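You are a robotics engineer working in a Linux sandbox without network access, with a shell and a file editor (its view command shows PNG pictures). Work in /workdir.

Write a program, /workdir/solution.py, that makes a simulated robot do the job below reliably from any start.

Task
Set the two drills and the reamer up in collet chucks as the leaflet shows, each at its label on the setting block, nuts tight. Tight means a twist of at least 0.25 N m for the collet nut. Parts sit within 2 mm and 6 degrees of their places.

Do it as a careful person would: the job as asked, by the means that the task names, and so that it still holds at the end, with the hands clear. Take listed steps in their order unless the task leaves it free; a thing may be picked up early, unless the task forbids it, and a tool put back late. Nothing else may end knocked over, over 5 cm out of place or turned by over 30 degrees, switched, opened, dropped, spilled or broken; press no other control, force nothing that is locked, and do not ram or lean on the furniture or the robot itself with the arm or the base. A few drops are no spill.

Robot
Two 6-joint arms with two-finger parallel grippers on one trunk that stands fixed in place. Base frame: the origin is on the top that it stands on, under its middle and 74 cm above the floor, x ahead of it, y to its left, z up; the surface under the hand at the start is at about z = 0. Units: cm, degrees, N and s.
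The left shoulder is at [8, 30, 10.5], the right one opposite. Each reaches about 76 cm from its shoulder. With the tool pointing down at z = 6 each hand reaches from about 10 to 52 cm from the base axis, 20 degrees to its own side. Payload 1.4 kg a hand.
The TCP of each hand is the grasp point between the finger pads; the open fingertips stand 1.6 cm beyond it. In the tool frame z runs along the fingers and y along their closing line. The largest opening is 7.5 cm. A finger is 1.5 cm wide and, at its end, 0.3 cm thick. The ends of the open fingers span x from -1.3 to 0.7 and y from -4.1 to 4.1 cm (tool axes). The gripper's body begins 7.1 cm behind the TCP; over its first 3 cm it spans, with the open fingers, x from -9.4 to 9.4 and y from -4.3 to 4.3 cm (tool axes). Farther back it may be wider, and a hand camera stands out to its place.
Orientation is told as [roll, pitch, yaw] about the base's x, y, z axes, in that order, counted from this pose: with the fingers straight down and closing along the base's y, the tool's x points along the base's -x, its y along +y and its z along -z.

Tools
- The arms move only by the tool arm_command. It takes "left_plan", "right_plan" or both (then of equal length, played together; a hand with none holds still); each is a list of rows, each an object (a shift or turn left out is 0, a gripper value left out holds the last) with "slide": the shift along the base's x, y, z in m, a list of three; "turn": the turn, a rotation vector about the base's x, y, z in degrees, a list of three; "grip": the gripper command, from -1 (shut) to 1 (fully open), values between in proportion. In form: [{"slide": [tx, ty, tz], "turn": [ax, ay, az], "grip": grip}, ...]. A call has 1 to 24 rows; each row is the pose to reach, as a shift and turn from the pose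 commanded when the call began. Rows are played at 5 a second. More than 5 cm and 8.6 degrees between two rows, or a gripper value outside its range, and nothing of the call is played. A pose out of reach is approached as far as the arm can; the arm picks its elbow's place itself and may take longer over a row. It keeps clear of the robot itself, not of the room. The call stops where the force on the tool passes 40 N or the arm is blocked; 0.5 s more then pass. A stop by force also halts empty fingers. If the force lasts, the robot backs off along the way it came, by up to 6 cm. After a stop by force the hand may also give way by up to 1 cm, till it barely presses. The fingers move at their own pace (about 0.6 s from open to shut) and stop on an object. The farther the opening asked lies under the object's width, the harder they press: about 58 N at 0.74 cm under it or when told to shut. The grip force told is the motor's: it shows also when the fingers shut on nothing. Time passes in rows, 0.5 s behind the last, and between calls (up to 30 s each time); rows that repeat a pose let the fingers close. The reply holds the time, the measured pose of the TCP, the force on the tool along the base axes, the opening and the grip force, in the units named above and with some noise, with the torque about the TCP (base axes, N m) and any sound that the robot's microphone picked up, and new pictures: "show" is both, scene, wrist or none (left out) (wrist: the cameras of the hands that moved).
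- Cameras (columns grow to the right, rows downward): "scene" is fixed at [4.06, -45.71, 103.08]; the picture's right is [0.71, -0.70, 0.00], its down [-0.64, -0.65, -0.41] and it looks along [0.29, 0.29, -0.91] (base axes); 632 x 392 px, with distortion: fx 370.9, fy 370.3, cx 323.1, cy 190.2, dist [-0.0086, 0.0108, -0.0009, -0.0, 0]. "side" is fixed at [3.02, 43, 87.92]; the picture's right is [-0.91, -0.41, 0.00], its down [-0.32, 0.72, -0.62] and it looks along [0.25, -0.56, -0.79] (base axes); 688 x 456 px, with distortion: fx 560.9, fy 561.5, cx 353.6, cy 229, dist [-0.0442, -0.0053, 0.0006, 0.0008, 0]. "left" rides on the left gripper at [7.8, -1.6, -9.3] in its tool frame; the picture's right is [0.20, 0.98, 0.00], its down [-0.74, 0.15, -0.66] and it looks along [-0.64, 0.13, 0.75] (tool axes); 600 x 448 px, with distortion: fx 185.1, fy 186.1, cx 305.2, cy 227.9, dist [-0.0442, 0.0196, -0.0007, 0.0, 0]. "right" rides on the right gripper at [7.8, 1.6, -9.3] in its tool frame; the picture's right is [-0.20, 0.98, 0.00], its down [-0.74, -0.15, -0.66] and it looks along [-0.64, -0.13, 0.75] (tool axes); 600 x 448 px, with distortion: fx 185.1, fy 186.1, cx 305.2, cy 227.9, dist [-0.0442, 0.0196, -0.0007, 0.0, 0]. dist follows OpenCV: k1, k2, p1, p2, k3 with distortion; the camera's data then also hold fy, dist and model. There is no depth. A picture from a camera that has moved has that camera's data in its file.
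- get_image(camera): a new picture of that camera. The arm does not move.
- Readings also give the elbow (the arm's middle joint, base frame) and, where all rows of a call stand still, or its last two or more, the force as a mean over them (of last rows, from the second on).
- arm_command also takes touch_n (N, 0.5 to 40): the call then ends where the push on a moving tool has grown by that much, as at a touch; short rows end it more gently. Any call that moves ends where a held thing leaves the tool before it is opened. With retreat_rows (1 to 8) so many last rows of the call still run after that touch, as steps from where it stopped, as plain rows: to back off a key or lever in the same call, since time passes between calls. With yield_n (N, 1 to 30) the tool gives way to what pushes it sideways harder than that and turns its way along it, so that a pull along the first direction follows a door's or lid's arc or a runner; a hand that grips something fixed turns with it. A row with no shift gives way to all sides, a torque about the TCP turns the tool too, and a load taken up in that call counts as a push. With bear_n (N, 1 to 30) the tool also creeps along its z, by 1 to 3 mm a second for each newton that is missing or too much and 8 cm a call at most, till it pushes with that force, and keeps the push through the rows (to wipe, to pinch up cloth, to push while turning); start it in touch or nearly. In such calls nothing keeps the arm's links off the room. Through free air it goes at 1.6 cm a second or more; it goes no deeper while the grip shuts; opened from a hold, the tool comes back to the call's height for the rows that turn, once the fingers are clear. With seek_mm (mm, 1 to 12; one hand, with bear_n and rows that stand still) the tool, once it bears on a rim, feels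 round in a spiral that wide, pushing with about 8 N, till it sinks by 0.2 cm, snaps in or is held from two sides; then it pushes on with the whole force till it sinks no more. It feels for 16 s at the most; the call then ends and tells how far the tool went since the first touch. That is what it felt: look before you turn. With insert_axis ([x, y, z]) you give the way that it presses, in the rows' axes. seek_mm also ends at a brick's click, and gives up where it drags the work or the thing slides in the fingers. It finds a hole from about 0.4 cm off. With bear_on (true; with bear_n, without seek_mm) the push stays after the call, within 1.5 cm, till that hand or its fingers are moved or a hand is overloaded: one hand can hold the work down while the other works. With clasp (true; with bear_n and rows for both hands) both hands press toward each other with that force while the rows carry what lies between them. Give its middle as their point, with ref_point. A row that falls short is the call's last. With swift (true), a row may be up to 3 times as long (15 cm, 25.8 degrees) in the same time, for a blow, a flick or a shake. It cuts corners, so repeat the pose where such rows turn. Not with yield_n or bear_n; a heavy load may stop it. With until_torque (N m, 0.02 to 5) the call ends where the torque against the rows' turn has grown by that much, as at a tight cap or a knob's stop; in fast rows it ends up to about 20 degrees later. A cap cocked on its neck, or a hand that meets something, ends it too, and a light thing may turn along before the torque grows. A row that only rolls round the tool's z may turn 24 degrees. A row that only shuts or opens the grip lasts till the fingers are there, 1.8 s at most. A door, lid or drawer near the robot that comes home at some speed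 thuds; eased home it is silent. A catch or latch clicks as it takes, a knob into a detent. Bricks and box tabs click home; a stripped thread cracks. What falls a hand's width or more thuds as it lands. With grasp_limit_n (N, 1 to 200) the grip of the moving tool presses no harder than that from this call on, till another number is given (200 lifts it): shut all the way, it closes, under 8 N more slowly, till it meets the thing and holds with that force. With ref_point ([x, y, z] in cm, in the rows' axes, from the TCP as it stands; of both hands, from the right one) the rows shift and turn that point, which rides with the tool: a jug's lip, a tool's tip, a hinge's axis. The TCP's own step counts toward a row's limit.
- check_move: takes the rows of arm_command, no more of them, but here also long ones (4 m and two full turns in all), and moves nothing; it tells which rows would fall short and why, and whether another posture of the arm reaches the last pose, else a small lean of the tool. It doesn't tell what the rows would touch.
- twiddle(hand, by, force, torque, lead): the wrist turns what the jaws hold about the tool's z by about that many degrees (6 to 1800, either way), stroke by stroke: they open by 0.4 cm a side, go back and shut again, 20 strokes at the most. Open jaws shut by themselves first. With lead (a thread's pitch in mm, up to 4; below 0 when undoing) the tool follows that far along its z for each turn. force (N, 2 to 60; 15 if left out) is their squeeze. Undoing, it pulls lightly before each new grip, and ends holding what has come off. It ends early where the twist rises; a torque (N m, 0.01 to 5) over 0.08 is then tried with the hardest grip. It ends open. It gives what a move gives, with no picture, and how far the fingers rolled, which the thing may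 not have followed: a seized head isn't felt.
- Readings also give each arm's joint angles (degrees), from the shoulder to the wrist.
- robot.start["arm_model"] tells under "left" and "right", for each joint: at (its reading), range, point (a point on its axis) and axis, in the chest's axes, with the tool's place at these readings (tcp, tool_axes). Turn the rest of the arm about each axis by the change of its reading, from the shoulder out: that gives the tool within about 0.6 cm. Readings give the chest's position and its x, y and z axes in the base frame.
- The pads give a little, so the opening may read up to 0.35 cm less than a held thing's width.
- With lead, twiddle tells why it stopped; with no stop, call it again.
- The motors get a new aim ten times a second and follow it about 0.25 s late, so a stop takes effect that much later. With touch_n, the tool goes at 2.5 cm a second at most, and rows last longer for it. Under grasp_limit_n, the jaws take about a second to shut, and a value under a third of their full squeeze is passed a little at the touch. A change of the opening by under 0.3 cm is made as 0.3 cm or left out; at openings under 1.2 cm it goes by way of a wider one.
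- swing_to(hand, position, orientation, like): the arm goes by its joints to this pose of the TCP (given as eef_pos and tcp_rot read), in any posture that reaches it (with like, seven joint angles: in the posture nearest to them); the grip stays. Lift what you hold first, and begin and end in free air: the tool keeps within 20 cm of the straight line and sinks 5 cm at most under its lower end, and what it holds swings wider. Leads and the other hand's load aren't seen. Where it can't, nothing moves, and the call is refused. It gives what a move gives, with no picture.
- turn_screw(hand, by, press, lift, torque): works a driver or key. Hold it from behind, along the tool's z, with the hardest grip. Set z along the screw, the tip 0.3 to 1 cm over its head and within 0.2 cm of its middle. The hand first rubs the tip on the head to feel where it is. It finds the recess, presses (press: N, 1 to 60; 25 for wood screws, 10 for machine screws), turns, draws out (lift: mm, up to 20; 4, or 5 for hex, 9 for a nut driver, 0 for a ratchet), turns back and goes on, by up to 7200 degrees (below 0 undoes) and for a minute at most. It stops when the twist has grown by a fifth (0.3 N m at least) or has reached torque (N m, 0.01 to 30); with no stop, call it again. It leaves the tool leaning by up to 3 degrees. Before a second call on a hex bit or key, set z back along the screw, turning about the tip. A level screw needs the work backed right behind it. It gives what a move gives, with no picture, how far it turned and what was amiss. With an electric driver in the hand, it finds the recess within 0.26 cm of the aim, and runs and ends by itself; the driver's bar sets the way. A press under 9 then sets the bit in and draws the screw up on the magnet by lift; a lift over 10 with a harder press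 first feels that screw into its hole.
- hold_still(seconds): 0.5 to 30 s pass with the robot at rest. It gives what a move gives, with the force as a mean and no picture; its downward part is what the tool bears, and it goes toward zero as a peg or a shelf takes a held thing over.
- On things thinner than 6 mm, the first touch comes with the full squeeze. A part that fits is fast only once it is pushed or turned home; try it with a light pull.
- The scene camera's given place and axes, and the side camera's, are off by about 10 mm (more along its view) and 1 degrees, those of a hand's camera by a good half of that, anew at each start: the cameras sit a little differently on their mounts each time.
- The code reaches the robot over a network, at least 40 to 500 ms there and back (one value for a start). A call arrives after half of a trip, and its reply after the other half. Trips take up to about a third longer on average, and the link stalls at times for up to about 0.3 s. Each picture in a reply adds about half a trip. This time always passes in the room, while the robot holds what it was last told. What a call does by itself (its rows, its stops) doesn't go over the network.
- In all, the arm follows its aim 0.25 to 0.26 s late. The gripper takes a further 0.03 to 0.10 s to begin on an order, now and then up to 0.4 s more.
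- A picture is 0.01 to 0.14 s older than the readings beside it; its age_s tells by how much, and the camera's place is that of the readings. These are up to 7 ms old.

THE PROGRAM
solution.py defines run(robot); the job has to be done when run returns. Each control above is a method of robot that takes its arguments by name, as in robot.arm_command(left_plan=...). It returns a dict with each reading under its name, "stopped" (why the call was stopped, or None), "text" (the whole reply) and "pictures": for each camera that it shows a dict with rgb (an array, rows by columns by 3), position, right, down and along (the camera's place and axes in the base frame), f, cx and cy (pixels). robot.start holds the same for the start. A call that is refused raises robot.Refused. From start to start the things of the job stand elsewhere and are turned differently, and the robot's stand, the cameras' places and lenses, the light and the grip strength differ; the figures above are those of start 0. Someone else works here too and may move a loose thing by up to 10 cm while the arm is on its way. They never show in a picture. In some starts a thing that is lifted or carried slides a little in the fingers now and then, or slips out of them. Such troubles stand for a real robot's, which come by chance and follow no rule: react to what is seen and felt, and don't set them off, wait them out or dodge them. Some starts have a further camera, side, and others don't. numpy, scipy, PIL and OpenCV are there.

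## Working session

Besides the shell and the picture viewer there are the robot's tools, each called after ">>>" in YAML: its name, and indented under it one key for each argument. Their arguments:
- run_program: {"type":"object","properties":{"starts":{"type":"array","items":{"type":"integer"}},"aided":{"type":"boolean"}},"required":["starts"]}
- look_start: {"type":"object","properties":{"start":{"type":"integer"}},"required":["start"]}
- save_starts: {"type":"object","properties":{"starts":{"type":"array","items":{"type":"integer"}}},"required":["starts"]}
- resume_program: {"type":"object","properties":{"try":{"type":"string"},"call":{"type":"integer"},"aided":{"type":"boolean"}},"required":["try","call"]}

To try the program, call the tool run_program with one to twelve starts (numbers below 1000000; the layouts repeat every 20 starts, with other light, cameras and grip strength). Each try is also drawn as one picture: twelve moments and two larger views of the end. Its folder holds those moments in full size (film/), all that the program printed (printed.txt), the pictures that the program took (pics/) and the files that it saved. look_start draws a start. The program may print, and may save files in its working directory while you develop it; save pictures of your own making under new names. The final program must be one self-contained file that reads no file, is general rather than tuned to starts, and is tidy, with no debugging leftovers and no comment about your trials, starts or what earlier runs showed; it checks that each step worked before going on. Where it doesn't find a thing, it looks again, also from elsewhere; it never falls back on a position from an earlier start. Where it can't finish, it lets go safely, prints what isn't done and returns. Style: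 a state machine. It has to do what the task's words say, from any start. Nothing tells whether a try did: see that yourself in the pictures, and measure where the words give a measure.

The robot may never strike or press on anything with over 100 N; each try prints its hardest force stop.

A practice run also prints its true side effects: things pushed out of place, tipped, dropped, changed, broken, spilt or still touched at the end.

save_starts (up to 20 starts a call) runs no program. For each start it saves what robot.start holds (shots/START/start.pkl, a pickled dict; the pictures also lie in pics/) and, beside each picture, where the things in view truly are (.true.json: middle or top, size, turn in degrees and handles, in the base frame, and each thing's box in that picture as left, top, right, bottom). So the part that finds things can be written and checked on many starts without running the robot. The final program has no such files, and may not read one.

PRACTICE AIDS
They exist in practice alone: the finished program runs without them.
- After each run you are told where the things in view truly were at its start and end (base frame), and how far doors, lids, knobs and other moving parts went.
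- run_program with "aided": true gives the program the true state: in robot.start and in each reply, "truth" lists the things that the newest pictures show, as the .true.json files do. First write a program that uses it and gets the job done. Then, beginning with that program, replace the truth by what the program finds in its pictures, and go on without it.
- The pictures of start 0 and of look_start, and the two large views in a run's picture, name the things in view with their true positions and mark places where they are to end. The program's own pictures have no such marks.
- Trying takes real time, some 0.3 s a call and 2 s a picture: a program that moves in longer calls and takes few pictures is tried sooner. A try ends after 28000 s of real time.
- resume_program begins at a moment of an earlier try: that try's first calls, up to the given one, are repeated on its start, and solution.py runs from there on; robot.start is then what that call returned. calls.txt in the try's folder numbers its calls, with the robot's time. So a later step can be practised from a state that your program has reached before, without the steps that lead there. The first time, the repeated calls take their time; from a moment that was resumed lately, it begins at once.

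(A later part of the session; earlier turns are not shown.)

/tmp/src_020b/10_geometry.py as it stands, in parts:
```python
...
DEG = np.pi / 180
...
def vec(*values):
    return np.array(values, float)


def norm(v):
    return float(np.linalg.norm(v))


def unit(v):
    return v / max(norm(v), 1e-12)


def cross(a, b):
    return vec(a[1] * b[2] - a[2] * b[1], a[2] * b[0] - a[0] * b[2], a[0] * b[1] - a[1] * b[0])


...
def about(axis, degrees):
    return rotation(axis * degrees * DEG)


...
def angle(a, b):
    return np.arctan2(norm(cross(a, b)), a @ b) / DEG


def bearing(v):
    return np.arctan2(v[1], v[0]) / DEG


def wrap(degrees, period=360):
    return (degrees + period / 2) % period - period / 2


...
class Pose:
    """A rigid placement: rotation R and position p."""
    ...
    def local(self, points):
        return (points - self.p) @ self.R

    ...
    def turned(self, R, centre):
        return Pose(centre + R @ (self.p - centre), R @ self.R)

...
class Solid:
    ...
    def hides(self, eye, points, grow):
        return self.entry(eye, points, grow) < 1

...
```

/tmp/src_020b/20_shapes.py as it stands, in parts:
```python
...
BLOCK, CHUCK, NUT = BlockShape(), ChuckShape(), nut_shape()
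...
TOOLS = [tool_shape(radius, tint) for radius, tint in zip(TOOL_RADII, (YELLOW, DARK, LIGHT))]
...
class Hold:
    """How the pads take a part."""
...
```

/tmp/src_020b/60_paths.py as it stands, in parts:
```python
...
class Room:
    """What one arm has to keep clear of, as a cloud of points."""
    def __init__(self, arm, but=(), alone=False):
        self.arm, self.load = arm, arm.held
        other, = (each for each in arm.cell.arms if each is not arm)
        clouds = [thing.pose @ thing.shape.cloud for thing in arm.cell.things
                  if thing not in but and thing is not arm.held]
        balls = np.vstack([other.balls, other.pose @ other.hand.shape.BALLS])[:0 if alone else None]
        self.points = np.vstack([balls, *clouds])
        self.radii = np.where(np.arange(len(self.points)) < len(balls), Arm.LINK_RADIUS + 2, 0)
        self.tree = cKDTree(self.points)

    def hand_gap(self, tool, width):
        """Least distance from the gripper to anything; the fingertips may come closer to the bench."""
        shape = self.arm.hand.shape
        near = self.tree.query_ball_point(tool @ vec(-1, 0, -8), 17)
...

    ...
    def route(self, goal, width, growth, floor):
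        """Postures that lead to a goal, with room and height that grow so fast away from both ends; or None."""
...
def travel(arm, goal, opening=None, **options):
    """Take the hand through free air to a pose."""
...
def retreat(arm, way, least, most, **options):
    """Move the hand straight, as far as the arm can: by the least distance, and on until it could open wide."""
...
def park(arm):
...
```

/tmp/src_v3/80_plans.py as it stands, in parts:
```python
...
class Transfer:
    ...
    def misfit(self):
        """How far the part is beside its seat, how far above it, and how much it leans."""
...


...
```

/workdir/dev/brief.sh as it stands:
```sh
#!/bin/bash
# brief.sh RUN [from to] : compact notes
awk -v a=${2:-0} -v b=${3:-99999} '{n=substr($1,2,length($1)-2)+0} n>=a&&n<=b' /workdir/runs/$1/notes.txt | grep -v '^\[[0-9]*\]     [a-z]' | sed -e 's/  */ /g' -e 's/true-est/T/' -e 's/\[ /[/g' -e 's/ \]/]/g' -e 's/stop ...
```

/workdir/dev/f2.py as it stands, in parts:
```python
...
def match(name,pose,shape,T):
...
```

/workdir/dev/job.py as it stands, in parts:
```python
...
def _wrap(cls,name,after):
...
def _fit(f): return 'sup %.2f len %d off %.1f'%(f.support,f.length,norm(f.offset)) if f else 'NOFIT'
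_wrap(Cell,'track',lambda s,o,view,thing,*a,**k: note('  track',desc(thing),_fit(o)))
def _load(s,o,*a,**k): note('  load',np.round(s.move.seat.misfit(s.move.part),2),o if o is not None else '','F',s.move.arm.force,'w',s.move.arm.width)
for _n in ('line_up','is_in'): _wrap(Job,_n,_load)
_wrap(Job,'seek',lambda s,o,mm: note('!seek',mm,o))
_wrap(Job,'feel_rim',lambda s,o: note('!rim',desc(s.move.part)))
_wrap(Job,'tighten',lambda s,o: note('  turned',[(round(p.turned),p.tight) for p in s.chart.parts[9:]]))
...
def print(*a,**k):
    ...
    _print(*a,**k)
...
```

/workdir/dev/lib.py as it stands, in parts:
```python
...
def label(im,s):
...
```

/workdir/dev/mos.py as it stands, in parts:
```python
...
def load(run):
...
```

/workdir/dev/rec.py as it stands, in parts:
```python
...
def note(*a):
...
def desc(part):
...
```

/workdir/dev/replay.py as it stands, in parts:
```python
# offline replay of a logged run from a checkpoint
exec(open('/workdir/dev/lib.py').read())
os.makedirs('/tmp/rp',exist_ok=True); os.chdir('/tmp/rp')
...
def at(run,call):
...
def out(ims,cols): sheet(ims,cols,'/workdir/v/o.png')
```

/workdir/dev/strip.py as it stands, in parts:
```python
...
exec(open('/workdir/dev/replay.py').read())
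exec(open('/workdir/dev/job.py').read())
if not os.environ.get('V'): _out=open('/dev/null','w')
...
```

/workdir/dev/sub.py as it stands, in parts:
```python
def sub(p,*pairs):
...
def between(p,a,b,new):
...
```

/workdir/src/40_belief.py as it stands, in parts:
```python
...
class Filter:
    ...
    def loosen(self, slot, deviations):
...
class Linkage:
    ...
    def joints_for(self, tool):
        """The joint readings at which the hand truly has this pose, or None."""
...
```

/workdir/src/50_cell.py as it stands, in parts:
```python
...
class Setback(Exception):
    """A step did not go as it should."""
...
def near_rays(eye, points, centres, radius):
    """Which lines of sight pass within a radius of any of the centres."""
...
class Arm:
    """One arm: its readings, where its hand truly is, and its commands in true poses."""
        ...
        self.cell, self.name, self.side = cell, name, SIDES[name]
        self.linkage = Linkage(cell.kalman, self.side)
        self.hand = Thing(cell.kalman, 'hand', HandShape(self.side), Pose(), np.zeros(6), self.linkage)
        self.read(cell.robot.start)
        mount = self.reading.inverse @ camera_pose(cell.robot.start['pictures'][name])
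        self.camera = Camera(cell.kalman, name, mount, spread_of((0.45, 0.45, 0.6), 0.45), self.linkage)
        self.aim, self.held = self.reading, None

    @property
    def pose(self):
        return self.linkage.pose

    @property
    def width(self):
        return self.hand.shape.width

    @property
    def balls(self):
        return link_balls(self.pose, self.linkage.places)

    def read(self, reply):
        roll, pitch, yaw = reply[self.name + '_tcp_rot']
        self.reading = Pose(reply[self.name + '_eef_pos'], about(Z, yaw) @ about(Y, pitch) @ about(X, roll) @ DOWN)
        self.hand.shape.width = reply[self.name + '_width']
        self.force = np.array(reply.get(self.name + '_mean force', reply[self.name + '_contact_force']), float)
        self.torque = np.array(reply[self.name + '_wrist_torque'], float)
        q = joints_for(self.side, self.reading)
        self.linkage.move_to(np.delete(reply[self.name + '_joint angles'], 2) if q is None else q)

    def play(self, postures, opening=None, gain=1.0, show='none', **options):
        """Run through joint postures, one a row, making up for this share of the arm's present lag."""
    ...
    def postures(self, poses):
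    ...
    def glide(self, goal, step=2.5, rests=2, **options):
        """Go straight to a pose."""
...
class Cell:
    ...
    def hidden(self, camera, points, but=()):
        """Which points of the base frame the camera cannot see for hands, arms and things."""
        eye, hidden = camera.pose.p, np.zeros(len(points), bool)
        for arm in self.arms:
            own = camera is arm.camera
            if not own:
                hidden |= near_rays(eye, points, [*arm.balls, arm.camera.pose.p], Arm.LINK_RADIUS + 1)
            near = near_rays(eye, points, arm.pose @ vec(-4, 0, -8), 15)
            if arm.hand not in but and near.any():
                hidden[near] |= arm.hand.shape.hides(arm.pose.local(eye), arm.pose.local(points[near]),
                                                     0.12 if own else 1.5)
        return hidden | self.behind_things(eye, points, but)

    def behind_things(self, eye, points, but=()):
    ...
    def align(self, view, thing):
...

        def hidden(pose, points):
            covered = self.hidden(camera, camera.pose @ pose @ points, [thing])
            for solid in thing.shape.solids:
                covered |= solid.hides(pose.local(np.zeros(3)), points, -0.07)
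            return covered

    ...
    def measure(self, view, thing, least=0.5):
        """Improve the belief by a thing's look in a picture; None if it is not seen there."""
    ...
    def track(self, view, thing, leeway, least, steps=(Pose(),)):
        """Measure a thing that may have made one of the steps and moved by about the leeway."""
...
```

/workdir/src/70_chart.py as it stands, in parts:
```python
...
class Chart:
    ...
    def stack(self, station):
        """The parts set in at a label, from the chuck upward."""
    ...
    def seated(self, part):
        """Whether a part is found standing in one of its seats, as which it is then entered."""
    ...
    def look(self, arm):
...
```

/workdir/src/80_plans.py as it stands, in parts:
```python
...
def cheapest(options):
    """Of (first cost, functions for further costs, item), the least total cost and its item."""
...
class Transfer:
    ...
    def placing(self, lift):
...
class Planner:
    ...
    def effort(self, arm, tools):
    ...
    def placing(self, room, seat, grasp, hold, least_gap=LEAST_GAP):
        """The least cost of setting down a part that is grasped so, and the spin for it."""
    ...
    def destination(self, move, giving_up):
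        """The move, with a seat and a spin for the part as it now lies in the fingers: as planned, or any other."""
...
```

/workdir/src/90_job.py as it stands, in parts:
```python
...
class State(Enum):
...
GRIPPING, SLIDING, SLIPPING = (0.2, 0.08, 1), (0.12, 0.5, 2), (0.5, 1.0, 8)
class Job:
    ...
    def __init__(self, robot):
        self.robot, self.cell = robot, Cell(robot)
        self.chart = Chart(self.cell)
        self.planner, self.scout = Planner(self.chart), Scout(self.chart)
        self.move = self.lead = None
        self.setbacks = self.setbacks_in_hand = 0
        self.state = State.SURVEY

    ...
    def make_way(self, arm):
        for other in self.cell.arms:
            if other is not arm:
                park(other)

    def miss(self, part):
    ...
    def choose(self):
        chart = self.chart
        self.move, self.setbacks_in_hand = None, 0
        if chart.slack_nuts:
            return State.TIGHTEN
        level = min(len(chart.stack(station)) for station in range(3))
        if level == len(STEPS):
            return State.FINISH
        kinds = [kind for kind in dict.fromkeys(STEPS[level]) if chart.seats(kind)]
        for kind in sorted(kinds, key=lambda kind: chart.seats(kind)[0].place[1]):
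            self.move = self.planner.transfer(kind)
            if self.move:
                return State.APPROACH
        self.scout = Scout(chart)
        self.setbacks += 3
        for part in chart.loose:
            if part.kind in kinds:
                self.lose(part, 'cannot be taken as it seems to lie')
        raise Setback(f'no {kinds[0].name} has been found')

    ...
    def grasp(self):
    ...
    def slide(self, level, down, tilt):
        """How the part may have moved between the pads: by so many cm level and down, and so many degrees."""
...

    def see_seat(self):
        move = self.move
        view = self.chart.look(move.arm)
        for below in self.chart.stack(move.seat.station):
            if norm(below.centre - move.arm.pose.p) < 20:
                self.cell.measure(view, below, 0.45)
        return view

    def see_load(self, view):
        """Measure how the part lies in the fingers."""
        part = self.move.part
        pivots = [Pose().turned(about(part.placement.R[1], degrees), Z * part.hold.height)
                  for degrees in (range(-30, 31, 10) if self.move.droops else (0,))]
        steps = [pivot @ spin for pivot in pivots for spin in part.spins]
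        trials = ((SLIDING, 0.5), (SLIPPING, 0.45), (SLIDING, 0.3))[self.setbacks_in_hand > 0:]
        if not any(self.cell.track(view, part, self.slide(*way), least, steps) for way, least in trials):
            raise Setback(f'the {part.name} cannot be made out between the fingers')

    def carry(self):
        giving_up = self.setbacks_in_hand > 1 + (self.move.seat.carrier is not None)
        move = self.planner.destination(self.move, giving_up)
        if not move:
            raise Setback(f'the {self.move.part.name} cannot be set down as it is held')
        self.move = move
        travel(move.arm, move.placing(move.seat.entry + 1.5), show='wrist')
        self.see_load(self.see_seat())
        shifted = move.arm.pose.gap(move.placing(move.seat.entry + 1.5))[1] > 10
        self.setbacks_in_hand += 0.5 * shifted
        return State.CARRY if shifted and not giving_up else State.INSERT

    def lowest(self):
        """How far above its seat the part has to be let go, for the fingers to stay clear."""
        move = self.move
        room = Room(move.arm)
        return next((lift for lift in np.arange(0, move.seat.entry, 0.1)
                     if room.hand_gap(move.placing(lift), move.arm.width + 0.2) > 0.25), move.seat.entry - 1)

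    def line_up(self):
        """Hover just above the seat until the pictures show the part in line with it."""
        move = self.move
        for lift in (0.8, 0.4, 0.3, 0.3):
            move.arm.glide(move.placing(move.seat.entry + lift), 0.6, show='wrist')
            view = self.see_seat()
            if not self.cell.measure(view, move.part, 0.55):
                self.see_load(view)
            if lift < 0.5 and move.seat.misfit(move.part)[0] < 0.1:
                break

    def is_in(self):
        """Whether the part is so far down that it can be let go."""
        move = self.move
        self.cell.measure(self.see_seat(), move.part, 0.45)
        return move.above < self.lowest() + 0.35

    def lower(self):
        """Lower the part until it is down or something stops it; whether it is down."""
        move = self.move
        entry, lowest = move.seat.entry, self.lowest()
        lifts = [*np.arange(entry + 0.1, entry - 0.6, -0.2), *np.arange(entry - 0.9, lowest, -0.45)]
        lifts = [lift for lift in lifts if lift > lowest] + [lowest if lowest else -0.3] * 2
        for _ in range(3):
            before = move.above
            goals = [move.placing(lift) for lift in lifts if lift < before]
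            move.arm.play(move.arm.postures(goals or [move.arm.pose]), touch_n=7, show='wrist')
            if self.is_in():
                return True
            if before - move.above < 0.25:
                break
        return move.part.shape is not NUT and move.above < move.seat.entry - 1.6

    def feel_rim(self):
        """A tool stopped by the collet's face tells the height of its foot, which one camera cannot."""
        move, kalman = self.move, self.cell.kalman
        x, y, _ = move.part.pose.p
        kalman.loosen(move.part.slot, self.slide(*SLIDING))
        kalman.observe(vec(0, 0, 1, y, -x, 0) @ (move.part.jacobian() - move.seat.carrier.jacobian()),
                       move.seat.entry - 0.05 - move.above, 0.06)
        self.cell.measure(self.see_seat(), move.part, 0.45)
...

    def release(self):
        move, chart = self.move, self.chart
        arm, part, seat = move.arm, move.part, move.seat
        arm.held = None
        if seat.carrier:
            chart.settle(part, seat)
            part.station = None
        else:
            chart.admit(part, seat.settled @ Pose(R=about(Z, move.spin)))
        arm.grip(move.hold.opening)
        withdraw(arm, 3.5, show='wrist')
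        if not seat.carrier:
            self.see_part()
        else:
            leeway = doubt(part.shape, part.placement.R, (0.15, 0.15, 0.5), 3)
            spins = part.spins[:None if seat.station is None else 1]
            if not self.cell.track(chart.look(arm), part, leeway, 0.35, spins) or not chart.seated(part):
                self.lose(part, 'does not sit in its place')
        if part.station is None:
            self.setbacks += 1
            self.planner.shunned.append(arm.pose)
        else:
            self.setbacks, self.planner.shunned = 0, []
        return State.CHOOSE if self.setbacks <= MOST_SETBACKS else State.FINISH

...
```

```bash
cd /workdir && cat > /tmp/e.py <<'EOF'
import sys; sys.path.insert(0,'/workdir/dev')
from sub import *
sub('50_cell.py',
('''    @property
    def width(self):
        return self.hand.shape.width
''','''    @property
    def other(self):
        return self.cell.left if self is self.cell.right else self.cell.right

    @property
    def width(self):
        return self.hand.shape.width
'''),
('''    def read(self, reply):
        roll,''','''    def hides(self, eye, points, own=False):
        """Which points the arm hides from another camera, or its hand from its own."""
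        hidden = np.zeros(len(points), bool) if own else near_rays(eye, points, [*self.balls, self.camera.pose.p], 5.6)
        near = near_rays(eye, points, self.pose @ vec(-4, 0, -8), 15)
        if near.any():
            hidden[near] |= self.hand.shape.hides(self.pose.local(eye), self.pose.local(points[near]), 0.12 if own else 1)
        return hidden

    def read(self, reply):
        roll,'''),
('''        eye, hidden = camera.pose.p, np.zeros(len(points), bool)
        for arm in self.arms:
            own = camera is arm.camera
            if not own:
                hidden |= near_rays(eye, points, [*arm.balls, arm.camera.pose.p], Arm.LINK_RADIUS + 1)
            near = near_rays(eye, points, arm.pose @ vec(-4, 0, -8), 15)
            if arm.hand not in but and near.any():
                hidden[near] |= arm.hand.shape.hides(arm.pose.local(eye), arm.pose.local(points[near]),
                                                     0.12 if own else 1.5)
        return hidden | self.behind_things(eye, points, but)
''','''        eye = camera.pose.p
        behind_arms = [arm.hides(eye, points, camera is arm.camera) for arm in self.arms if arm.hand not in but]
        return np.any([*behind_arms, self.behind_things(eye, points, but)], 0)
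'''),
('''        def hidden(pose, points):
            covered = self.hidden(camera, camera.pose @ pose @ points, [thing])
''','''        # To its own hand's camera the foot of a held tool looks like the rim of the hole under it.
        footless = thing.shape in TOOLS and any(arm.held is thing and arm.camera is camera for arm in self.arms)

        def hidden(pose, points):
            covered = self.hidden(camera, camera.pose @ pose @ points, [thing]) | footless * (points[:, 2] < 0.6)
'''))
sub('60_paths.py',
('''        self.arm, self.load = arm, arm.held
        other, = (each for each in arm.cell.arms if each is not arm)
''','''        self.arm, self.load, other = arm, arm.held, arm.other
'''))
s=open('src/80_plans.py').read().rstrip('\n')+'''

    def outpost(self, move):
        """A tool pose from which the idle hand sees a part over its seat, across the view of the hand that holds it."""
        holder, arm, seat = move.arm, move.arm.other, move.seat
        point = seat.pose(0, seat.entry + 1).p
        upright, sight = point + np.outer((-0.5, 0.5, 1.5, 2.5), Z), bearing(holder.camera.pose.p - point)
        room, options = Room(arm), []

        def covered(eye):
            things = [move.part, *self.chart.stack(seat.station)]
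            return 6 * (self.cell.behind_things(eye, upright, things) | holder.hides(eye, upright)).mean()

        def in_the_way(tool):
            gap = min(room.hand_gap(tool.shifted(way * 6), 7.5) for way in (Z, holder.pose.axis))
            return 0 if gap > 1 else np.inf

        for azimuth, pitch, distance in itertools.product(range(0, 360, 15), (35, 45, 55, 62), (11, 14, 18, 24)):
            tool = Pose(point) @ Hold(0, distance, 0).grasp(azimuth, pitch)
            eye = tool @ arm.camera.placement.p
            cost = self.effort(arm, [tool]) + 5 * np.cos((bearing(eye - point) - sight) * DEG) ** 2
            further = partial(covered, eye), partial(crowding, room, [tool], 7.5, 2), partial(in_the_way, tool)
            options.append((cost + distance / 8 - pitch / 60 + 1, further, tool))
        return cheapest(options)[1]


'''
open('src/80_plans.py','w').write(s)
sub('90_job.py',
("self.move = self.lead = None\n","self.move = self.lead = self.watcher = None\n"),
('''        for other in self.cell.arms:
            if other is not arm:
                park(other)
''','''        self.watcher = None
        park(arm.other)
'''))
between('90_job.py','    def see_seat(self):','    def lowest(self):','''    def see_seat(self):
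        """Pictures from the hand at work and from the one that looks on."""
        views = [self.chart.look(arm) for arm in (self.move.arm, self.watcher) if arm]
        for view, below in itertools.product(views, self.chart.stack(self.move.seat.station)):
            if norm(below.centre - view.eye) < 32:
                self.cell.measure(view, below, 0.45)
        return views

    def follow(self, views, least):
        """Whether all the pictures show the part where it is believed to be in the fingers."""
        return all([self.cell.measure(view, self.move.part, least) for view in views])

    def see_load(self, views):
        """Measure how the part has moved in the fingers; of a thin tool only a view from the side tells that."""
        part = self.move.part
        thin = part.shape in TOOLS
        pivots = [Pose().turned(about(part.placement.R[1], degrees), Z * part.hold.height)
                  for degrees in (range(-30, 31, 10) if self.move.droops else (0,))]
        steps = [pivot @ spin for pivot in pivots for spin in part.spins]
        trials = ((SLIDING, 0.5), (SLIPPING, 0.45), (SLIDING, 0.3))[self.setbacks_in_hand > 0:]
        self.follow(views[:thin], 0.4)
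        seen = [any(self.cell.track(view, part, self.slide(*way), least, steps) for way, least in trials)
                for view in views[thin:]]
        if seen and not any(seen):
            raise Setback(f'the {part.name} cannot be made out between the fingers')

    def watch(self):
        """Have the idle hand look on from the side."""
        move = self.move
        tool = move.seat.carrier and not self.watcher and self.planner.outpost(move)
        if tool:
            with suppress(Setback):
                travel(move.arm.other, tool, 7.5)
                self.watcher = move.arm.other
                self.cell.kalman.loosen(move.part.slot, self.slide(*SLIDING))

    def carry(self):
        giving_up = self.setbacks_in_hand > 1 + (self.move.seat.carrier is not None)
        move = self.planner.destination(self.move, giving_up)
        if not move:
            raise Setback(f'the {self.move.part.name} cannot be set down as it is held')
        self.move = move
        self.make_way(move.arm)
        travel(move.arm, move.placing(move.seat.entry + 1.5), show='wrist')
        if move.part.shape in TOOLS or move.planned.axis[2] < 0.9:
            self.watch()
        self.see_load(self.see_seat())
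        shifted = move.arm.pose.gap(move.placing(move.seat.entry + 1.5))[1] > 10
        self.setbacks_in_hand += 0.5 * shifted
        return State.CARRY if shifted and not giving_up else State.INSERT

''')
between('90_job.py','    def line_up(self):','    def release(self):','''    def line_up(self):
        """Hover just above the seat until the pictures show the part in line with it."""
        move = self.move
        for lift in (0.8, 0.4, 0.3, 0.3, 0.3):
            move.arm.glide(move.placing(move.seat.entry + lift), 0.6, show='wrist')
            views = self.see_seat()
            if not self.follow(views, 0.5):
                self.see_load(views)
            if lift < 0.5 and move.seat.misfit(move.part)[0] < 0.1:
                break

    def depth(self):
        """By a new look: how far the part has gone into its seat; nothing if it is beside it."""
        move = self.move
        self.follow(self.see_seat(), 0.45)
        aside, above, _ = move.seat.misfit(move.part)
        return move.seat.entry - above if aside < 0.65 else 0.0

    def deep_enough(self, depth):
        """Whether the part may be let go; all but a nut slide home from part of the way."""
        return depth > (self.move.seat.entry - self.lowest() - 0.35 if self.move.part.shape is NUT else 1.6)

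    def lower(self):
        """Lower the part, with a halt where it should have entered; whether it is down."""
        move = self.move
        entry, lowest = move.seat.entry, self.lowest()
        lifts = [*np.arange(entry + 0.1, entry - 0.8, -0.2), *np.arange(entry - 1.1, lowest, -0.45)]
        lifts = [lift for lift in lifts if lift > lowest] + [lowest if lowest else -0.3]
        depth = entry - move.above
        for halt in (entry - 0.8, -1, -1, -1)[not self.watcher:]:
            goals = [move.placing(lift) for lift in lifts if halt < lift < move.above] or [move.arm.pose]
            move.arm.play(move.arm.postures(goals + goals[-1:]), touch_n=7, show='wrist')
            before, depth = depth, self.depth()
            if depth > entry - lowest - 0.35:
                return True
            if depth < max(before, 0) + 0.25:
                break
        return self.deep_enough(depth)

    def seek(self, millimetres):
        """Feel round for the hole; whether the part went in."""
        move, arm = self.move, self.move.arm
        axis = arm.reading.R @ arm.pose.R.T @ -move.seat.pose().axis
        arm.play([arm.linkage.q] * 2, bear_n=6, seek_mm=millimetres, insert_axis=axis.tolist(), show='wrist')
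        arm.aim = arm.reading
        return self.deep_enough(self.depth())

    def back_out(self):
        """Lift the part straight up until it is free, and see how the push has moved it in the fingers."""
        move = self.move
        lift = np.clip(move.seat.entry + 1 - move.above, 1, 9)
        retreat(move.arm, Z, lift, lift, show='wrist')
        self.watch()
        self.see_load(self.see_seat())

    def insert(self):
        move = self.move
        if not move.seat.carrier:
            move.arm.glide(move.placing(-0.4), 0.4, touch_n=6)
            return State.RELEASE
        for millimetres in (0, 0, 4, 0):
            self.line_up()
            if self.lower() or millimetres and self.seek(millimetres):
                return State.RELEASE
            self.back_out()
        raise Setback(f'the {move.part.name} does not go in')

''')
sub('90_job.py',
('''            if not self.cell.track(chart.look(arm), part, leeway, 0.35, spins) or not chart.seated(part):
''','''            views = [chart.look(each) for each in (self.watcher, arm) if each]
            if not all(self.cell.track(view, part, leeway, 0.35, spins) for view in views) or not chart.seated(part):
'''),
('''        self.move, self.setbacks_in_hand = None, 0
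''','''        self.move, self.watcher, self.setbacks_in_hand = None, None, 0
'''))
sub('/workdir/dev/job.py',
("for _n in ('line_up','is_in')","for _n in ('line_up','depth')"),
("_wrap(Job,'feel_rim',lambda s,o: note('!rim',desc(s.move.part)))","_wrap(Job,'back_out',lambda s,o: note('!back',desc(s.move.part)))\n_wrap(Job,'watch',lambda s,o: note('  watch',s.watcher and s.watcher.camera.pose.p-s.move.seat.place))"),
("note('  track',desc(thing),_fit(o))","note('  track',view.camera.name[0],desc(thing),_fit(o))"))
EOF
python3 /tmp/e.py && cat > /tmp/t.py <<'EOF'
exec(open('/workdir/dev/replay.py').read())
import re
for run in sys.argv[1:]:
    for ln in open('/workdir/runs/%s/notes.txt'%run):
        m=re.match(r'\[(\d+)\] == INSERT',ln)
        if not m: continue
        job,rp=at(run,int(m[1])); mv=job.move
        if not mv.seat.carrier or not(mv.part.shape in TOOLS or mv.planned.axis[2]<0.9 or os.environ.get('ALL')): continue
        job.planner.shunned=[]
        t0=time.process_time(); tool=job.planner.outpost(mv); arm=mv.arm.other
        if tool is None: print(run,m[1],mv.part.name,'NONE'); continue
        pt=mv.seat.pose(0,mv.seat.entry+1).p; eye=tool@arm.camera.placement.p-pt
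        r=Room(arm).route(arm.linkage.joints_for(tool),7.5,0.2,13.5) or Room(arm).route(arm.linkage.joints_for(tool),7.5,0.2,0)
        print(run,m[1],mv.part.name,mv.arm.name,'d %.0f elev %.0f cross %.0f gap %.1f'%(norm(eye),90-angle(eye,Z),wrap(bearing(eye)-bearing(mv.arm.camera.pose.p-pt)),Room(arm).gap(arm.linkage.joints_for(tool),7.5)),r and len(r),'%.1fs'%(time.process_time()-t0))
EOF
python3 /tmp/t.py 021_start111 021_start123 020_start122 021_start105 021_start120
```

```text
021_start111 101 reamer right d 26 elev 9 cross -83 gap 4.6 31 0.1s
021_start111 139 reamer right d 23 elev 6 cross -89 gap 3.5 33 0.1s
021_start111 179 reamer right d 26 elev 9 cross -85 gap 4.6 31 0.1s
021_start111 192 twist drill right d 23 elev 6 cross -87 gap 2.7 28 0.4s
021_start111 203 spot drill right d 23 elev 6 cross -88 gap 2.8 23 0.1s
021_start123 23 chuck right d 24 elev 10 cross -67 gap 2.7 37 0.1s
021_start123 93 reamer right d 24 elev 10 cross -60 gap 4.7 37 0.1s
021_start123 112 reamer right d 24 elev 10 cross -87 gap 4.7 38 0.1s
021_start123 128 reamer right d 34 elev 15 cross 17 gap 5.0 34 0.1s
021_start123 141 twist drill right d 24 elev 10 cross -78 gap 4.6 31 0.1s
021_start123 152 spot drill right d 22 elev 7 cross -84 gap 2.7 28 0.1s
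020_start122 92 reamer right d 21 elev 7 cross -72 gap 2.0 31 0.2s
020_start122 106 twist drill right d 21 elev 7 cross -83 gap 2.8 29 0.2s
020_start122 117 spot drill right d 21 elev 7 cross -80 gap 2.3 28 0.2s
021_start105 45 chuck right d 21 elev 9 cross -114 gap 3.3 40 0.1s
021_start105 98 chuck right d 24 elev 29 cross -93 gap 2.2 28 0.1s
021_start105 156 reamer right d 24 elev 12 cross -86 gap 4.7 33 0.1s
021_start105 167 twist drill right d 21 elev 9 cross -79 gap 2.4 30 0.1s
021_start105 178 spot drill right d 21 elev 9 cross -95 gap 2.9 24 0.1s
021_start105 322 nut left d 22 elev 7 cross 79 gap 4.5 18 0.1s
021_start120 52 chuck right d 24 elev 17 cross -93 gap 2.2 33 0.1s
021_start120 86 chuck left d 21 elev 14 cross 99 gap 2.2 41 0.7s
021_start120 144 reamer right d 24 elev 10 cross -85 gap 4.6 32 0.1s
021_start120 155 twist drill right d 21 elev 8 cross -89 gap 2.8 29 0.1s
021_start120 166 spot drill right d 21 elev 8 cross -86 gap 2.9 24 0.1s
```

```bash
cd /workdir && cat > /tmp/e.py <<'EOF'
import sys; sys.path.insert(0,'/workdir/dev')
from sub import *
sub('80_plans.py',
('''        room, options = Room(arm), []

        def covered(eye):
            things = [move.part, *self.chart.stack(seat.station)]
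            return 6 * (self.cell.behind_things(eye, upright, things) | holder.hides(eye, upright)).mean()
''','''        room, own, options = Room(arm), [move.part, *self.chart.stack(seat.station)], []
        others = [part.centre - point for part in self.chart.parts if part.station is not None and part not in own]

        def covered(eye):
            in_line = any(abs(cross(unit(eye - point), other)[2]) < 2.2 for other in others)
            return 1.5 * in_line + 6 * (self.cell.behind_things(eye, upright, own) | holder.hides(eye, upright)).mean()
'''))
EOF
python3 /tmp/e.py && dev/build.sh job.py "LIMIT=lambda job: last()['time']>3000 or len(job.chart.stack(0))+len(job.chart.stack(1))+len(job.chart.stack(2))>=9"
```

```text
(no output)
```

>>> run_program:
  starts: [111,112,123]
  aided: true

```text
start 111: the program ran to its end; ended at 1963 s after 444 calls; force stops 0; side effects: none; picture: runs/022_start111/film.png
truly, at the start (base frame, cm): collet chuck middle [42.5, 20.5, 5.1], turned -86.0 degrees; large collet middle [20.2, -52.2, 1.8], turned -2.0 degrees; spot drill middle [42.2, -47.9, 5.7], turned -75.0 degrees; collet chuck middle [26.0, 5.5, 4.5], turned 25.0 degrees; small collet middle [21.3, -56.6, 1.8], turned -89.0 degrees; twist drill middle [38.9, -36.0, 5.7], turned -75.0 degrees; collet chuck middle [41.8, -11.4, 4.5], turned 145.0 degrees; medium collet middle [18.0, -41.4, 1.8], turned 116.0 degrees; reamer middle [40.5, -41.9, 5.7], turned -75.0 degrees; collet nut middle [29.9, 14.4, 1.3], turned 66.0 degrees; collet nut middle [12.6, 2.1, 1.3], turned 8.0 degrees; collet nut middle [21.3, -12.0, 1.3], turned 91.0 degrees; drill stand middle [37.7, -42.7, 1.7], turned -75.0 degrees; chuck stand middle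 [43.1, 12.8, 2.3], turned -86.0 degrees; safety goggles middle [64.0, 35.0, 3.7], turned -70.0 degrees; leaflet middle [63.2, -17.5, 13.3], turned -84.0 degrees
truly, at the end (base frame, cm): collet chuck middle [31.0, -9.5, 5.3], turned -90.0 degrees; large collet middle [31.0, -9.5, 9.2], turned 100.0 degrees; spot drill middle [31.0, -9.5, 11.7], turned -4.0 degrees; collet chuck middle [31.0, -26.5, 5.3], turned -90.0 degrees; small collet middle [31.0, -18.0, 9.2], turned 0.0 degrees; twist drill middle [31.0, -17.9, 11.7], turned -33.0 degrees; collet chuck middle [31.0, -18.0, 5.3], turned 90.0 degrees; medium collet middle [31.1, -26.5, 9.2], turned -126.0 degrees; reamer middle [31.1, -26.5, 11.7], turned -46.0 degrees; collet nut middle [29.9, 14.4, 1.3], turned 66.0 degrees; collet nut middle [12.6, 2.1, 1.3], turned 8.0 degrees; collet nut middle [21.3, -12.0, 1.3], turned 91.0 degrees; drill stand middle [37.7, -42.7, 1.7], turned -75.0 degrees
release: the reamer does not sit in its place
choose: the reamer cannot be taken as it seems to lie
choose: no reamer has been found
approach: the reamer is not where it was
choose: no reamer has been found
approach: the reamer is not where it was
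choose: no reamer has been found
approach: the reamer is not where it was
choose: no reamer has been found
Not done at the red label: no nut is set in
Not done at the blue label: no nut is set in
Not done at the yellow label: no reamer is set in, no nut is set in

start 112: the program ran to its end; ended at 2078 s after 495 calls; force stops 0; side effects: none; picture: runs/022_start112/film.png
truly, at the start (base frame, cm): collet chuck middle [44.0, 26.5, 4.5], turned -89.0 degrees; large collet middle [25.1, -51.2, 1.8], turned 70.0 degrees; spot drill middle [45.0, -44.2, 5.7], turned -52.0 degrees; collet chuck middle [54.5, 12.0, 4.5], turned 126.0 degrees; small collet middle [30.5, -58.5, 1.8], turned -47.0 degrees; twist drill middle [37.4, -34.4, 5.7], turned -52.0 degrees; collet chuck middle [44.2, -11.0, 4.5], turned -173.0 degrees; medium collet middle [19.3, -42.2, 1.8], turned -51.0 degrees; reamer middle [41.2, -39.3, 5.7], turned -52.0 degrees; collet nut middle [23.2, 24.0, 1.3], turned 21.0 degrees; collet nut middle [18.8, 12.6, 1.3], turned -149.0 degrees; collet nut middle [20.7, -3.7, 1.3], turned 114.0 degrees; drill stand middle [38.8, -41.1, 1.7], turned -52.0 degrees; chuck stand middle [39.0, 12.0, 2.3], turned -90.0 degrees; leaflet middle [62.3, -25.7, 13.3], turned -95.0 degrees; safety goggles middle [64.0, 35.0, 3.7], turned -70.0 degrees
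truly, at the end (base frame, cm): collet chuck middle [31.0, -9.5, 5.3], turned -91.0 degrees; large collet middle [31.0, -9.5, 9.2], turned 160.0 degrees; spot drill middle [30.9, -9.5, 11.7], turned 3.0 degrees; collet chuck middle [31.0, -18.0, 5.3], turned 90.0 degrees; small collet middle [31.0, -18.0, 9.2], turned -7.0 degrees; twist drill middle [31.0, -18.0, 11.7], turned -25.0 degrees; collet chuck middle [31.0, -26.5, 5.3], turned 89.0 degrees; medium collet middle [31.0, -26.6, 9.2], turned 23.0 degrees; reamer middle [31.0, -26.6, 11.7], turned -7.0 degrees; collet nut middle [23.2, 24.0, 1.3], turned 21.0 degrees; collet nut middle [18.8, 12.6, 1.3], turned -149.0 degrees; collet nut middle [20.7, -3.7, 1.3], turned 114.0 degrees; drill stand middle [38.8, -41.1, 1.7], turned -52.0 degrees
choose: the small collet cannot be taken as it seems to lie
choose: the small collet cannot be taken as it seems to lie
release: the reamer does not sit in its place
choose: the reamer cannot be taken as it seems to lie
choose: no reamer has been found
approach: the reamer is not where it was
choose: no reamer has been found
approach: the reamer is not where it was
grasp: the reamer is not between the fingers
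choose: no reamer has been found
approach: the reamer is not where it was
Not done at the red label: no nut is set in
Not done at the blue label: no nut is set in
Not done at the yellow label: no reamer is set in, no nut is set in

start 123: the program ran to its end; ended at 1837 s after 440 calls; force stops 0; side effects: none; picture: runs/022_start123/film.png
truly, at the start (base frame, cm): collet chuck middle [32.3, 18.6, 4.5], turned 149.0 degrees; large collet middle [20.4, -56.0, 1.8], turned -40.0 degrees; spot drill middle [40.8, -64.2, 5.7], turned -106.0 degrees; collet chuck middle [25.0, 3.0, 2.1], turned -96.0 degrees; small collet middle [14.6, -60.1, 1.8], turned -23.0 degrees; twist drill middle [44.2, -52.3, 5.7], turned -106.0 degrees; collet chuck middle [46.6, -11.2, 4.5], turned 88.0 degrees; medium collet middle [26.7, -43.1, 1.8], turned 127.0 degrees; reamer middle [42.5, -58.3, 5.7], turned -106.0 degrees; collet nut middle [20.2, 8.9, 1.3], turned 92.0 degrees; collet nut middle [10.6, 0.2, 1.3], turned -1.0 degrees; collet nut middle [15.5, -13.7, 1.3], turned 109.0 degrees; drill stand middle [39.6, -57.5, 1.7], turned -106.0 degrees; safety goggles middle [64.0, 25.0, 3.7], turned -70.0 degrees; chuck stand middle [37.9, 0.1, 2.3], turned -91.0 degrees; leaflet middle [61.6, -23.4, 13.3], turned -89.0 degrees
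truly, at the end (base frame, cm): collet chuck middle [31.0, -19.5, 5.3], turned 89.0 degrees; large collet middle [31.0, -19.5, 9.2], turned 39.0 degrees; spot drill middle [31.0, -19.5, 11.7], turned -44.0 degrees; collet chuck middle [31.0, -36.5, 5.3], turned 90.0 degrees; small collet middle [31.1, -28.0, 9.2], turned 58.0 degrees; twist drill middle [31.1, -28.0, 11.7], turned -96.0 degrees; collet chuck middle [31.0, -28.0, 5.3], turned 90.0 degrees; medium collet middle [31.0, -36.6, 9.2], turned -163.0 degrees; reamer middle [31.0, -36.6, 11.7], turned -94.0 degrees; collet nut middle [20.2, 8.9, 1.3], turned 92.0 degrees; collet nut middle [10.6, 0.2, 1.3], turned -1.0 degrees; collet nut middle [15.5, -13.7, 1.3], turned 109.0 degrees; drill stand middle [39.6, -57.5, 1.7], turned -106.0 degrees
release: the reamer does not sit in its place
choose: the reamer cannot be taken as it seems to lie
choose: the reamer cannot be taken as it seems to lie
choose: the reamer cannot be taken as it seems to lie
choose: no reamer has been found
approach: the reamer is not where it was
choose: no reamer has been found
Not done at the red label: no nut is set in
Not done at the blue label: no nut is set in
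Not done at the yellow label: no reamer is set in, no nut is set in
```

```bash
cd /workdir; for r in 111 123; do W=140 dev/brief.sh 022_start$r | awk '/plan.*reamer/{f=1} f' | grep -v 'stopped\|resembl' | awk '/== INSERT|== CARRY/{g=1} g' | head -32; done; grep '== CARRY' runs/022_start111/notes.txt | head -8 | tail -2;  grep '== CARRY' runs/022_start123/notes.txt | head -8 | tail -2
```

```text
[87] == CARRY t=244
[90] watch [-8.14 24.07 9.42]
[92] track l reamer [30.61 -26.51 17.82] yaw 9.3 tilt 2.9 T [0.49 0.01 0.08] yaw -65.0 tilt 2 sup 0.92 len 65 off 1.8
[92] == INSERT t=256
[96] load [0.06 4.86 0.62] F [0.56 -0.54 0.08] w 0.86
[97] play p [30.16 -26.57 16.89] w 0.86 F [1.2 0.5 -0.2] T [-0.01 0.02 -0.04]
[98] load [0.03 3.8 0.18] 0.7 F [1.2 0.5 -0.2] w 0.86
[99] play p [30.09 -26.45 13.06] w 0.86 F [-0.9 -0.5 -0.9] T [0.02 0.01 0.03]
[100] load [0.05 -0.06 0.51] 4.56 F [-0.9 -0.5 -0.9] w 0.86
[100] == RELEASE t=267
[101] grip p [30.13 -26.54 13.05] w 2.97 F [-0.29 -0.29 -0.13] T [0.01 0.02 -0.01]
[104] track l reamer [30.41 -26.56 11.63] yaw -89.6 tilt 0.6 T [0.59 0.06 0.07] yaw -64.0 tilt 0 NOFIT
[104] !! release: the reamer does not sit in its place
[104] == RECOVER t=271
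[110] hints [array([29. , -63.2, 1.]), array([21.8, -63.8, 1.]), array([36.2, -24.8, 1.]), array([32. , -30.2 , 5.83]), array([46.4, 19. , 1
[110] == SEARCH t=288
[110] == INSPECT t=288
[111] peer [30.41 -26.56 12.] from [19.64 -25.23 27.2]
[114] peer [30.41 -26.56 12.] from [19.26 -10.39 19.49]
[114] examine [30.41 -26.56 12.] 2 -0.41 reamer [27.71 -29.26 5.15] tilt 0
[114] == SEARCH t=306
[114] == INSPECT t=306
[117] peer [32. -30.2 5.83] from [25.41 -31.49 23.52]
[118] peer [32. -30.2 5.83] from [34.34 -23.42 22.96]
[118] examine [32. -30.2 5.83] 2 -0.54 reamer [29. -30.8 5.61] tilt 38
[118] == SEARCH t=333
[118] == INSPECT t=333
[119] peer [36.2 -24.8 1.] from [30.47 -21.29 22.44]
[120] peer [36.2 -24.8 1.] from [36.99 -36.59 19.99]
[120] examine [36.2 -24.8 1.] 2 -0.19 reamer [32.6 -26.3 7.38] tilt 75
[121] peer [32.6 -26.3 7.38] from [28.42 -31.28 24.68]
[124] peer [32.6 -26.3 7.38] from [34.57 -6.69 15.01]
[110] == CARRY t=303
[113] watch [-8.43 26.03 11.42]
[115] track l reamer [30.82 -36.71 17.91] yaw 14.5 tilt 1.4 T [0.08 0.21 -0.11] yaw -91.0 tilt 2 sup 0.79 len 55 off 0.8
[115] == INSERT t=316
[119] load [0.02 4.9 0.26] F [-0.08 0.03 0.25] w 0.86
[120] play p [31.05 -36.95 16.85] w 0.86 F [1.9 0.1 -0.1] T [-0.01 -0.04 -0.01]
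[121] load [0.07 3.8 0.42] 0.7 F [1.9 0.1 -0.1] w 0.86
[122] play p [31.07 -36.81 13.14] w 0.86 F [0.1 1.1 2.4] T [0.01 0.05 0.02]
[123] load [0.05 0.08 0.28] 4.42 F [0.1 1.1 2.4] w 0.86
[123] == RELEASE t=326
[124] grip p [31.11 -36.8 13.14] w 2.97 F [0.12 0.27 0.42] T [0.01 -0.04 -0.02]
[127] track l reamer [30.86 -36.78 11.65] yaw -89.7 tilt 0.2 T [0.14 0.28 0.05] yaw -91.0 tilt 0 NOFIT
[127] !! release: the reamer does not sit in its place
[127] == RECOVER t=330
[133] hints [array([10.4, -75.2, 1.]), array([15.8, -72.2, 1.]), array([31.4 , -40.4 , 5.82]), array([32. , -23.6 , 5.82]), array([50. , -15
[133] == SEARCH t=346
[133] == INSPECT t=346
[134] peer [30.86 -36.78 11.98] from [19.72 -31.06 27.57]
[137] peer [30.86 -36.78 11.98] from [19.77 -20.29 14.4]
[137] examine [30.86 -36.78 11.98] 2 -0.22 reamer [28.76 -36.18 7.17] tilt 77
[140] peer [28.76 -36.18 7.17] from [21.28 -45.85 22.67]
[142] peer [28.76 -36.18 7.17] from [31.76 -28.68 25.32]
[142] examine [28.76 -36.18 7.17] 4 -0.46 reamer [29.36 -38.58 5.15] tilt 0
[142] == SEARCH t=394
[142] == INSPECT t=394
[143] peer [31.4 -40.4 5.82] from [24.56 -36.2 23.93]
[144] peer [31.4 -40.4 5.82] from [38.39 -36.54 23.77]
[144] examine [31.4 -40.4 5.82] 2 -0.5 reamer [30.5 -41. 6.07] tilt 32
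[144] == SEARCH t=417
[144] == INSPECT t=417
[146] peer [32. -23.6 5.82] from [24.11 -24.78 24.05]
[147] peer [32. -23.6 5.82] from [34.86 -16. 23.84]
[87] == CARRY t=244 cpu=32
[155] == CARRY t=562 cpu=129
[110] == CARRY t=303 cpu=50
[187] == CARRY t=659 cpu=152
```

```bash
cd /workdir && cat > /tmp/t.py <<'EOF'
exec(open('/workdir/dev/replay.py').read())
ims=[]
for run,calls in (('022_start111',((92,'left'),(100,'left'),(103,'right'),(104,'left'),(111,'right'),(114,'left'))),('022_start123',((115,'left'),(123,'left'),(126,'right'),(127,'left'),(134,'right'),(137,'left')))):
    L=load(run)
    for c,cam in calls:
        for cc in (c,c-1,c+1):
            if cam in (L[cc][2].get('pictures') or {}): break
        else: print('none',c); continue
        im=np.asarray(L[cc][2]['pictures'][cam]['rgb'])[:,:,::-1]
        ims.append(label(cv2.resize(np.ascontiguousarray(im[130:330,200:400]),None,fx=2,fy=2,interpolation=cv2.INTER_CUBIC),'%s %d %s'%(run[-3:],cc,cam)))
out(ims,4)
EOF
python3 /tmp/t.py
```

```text
(no output)
```

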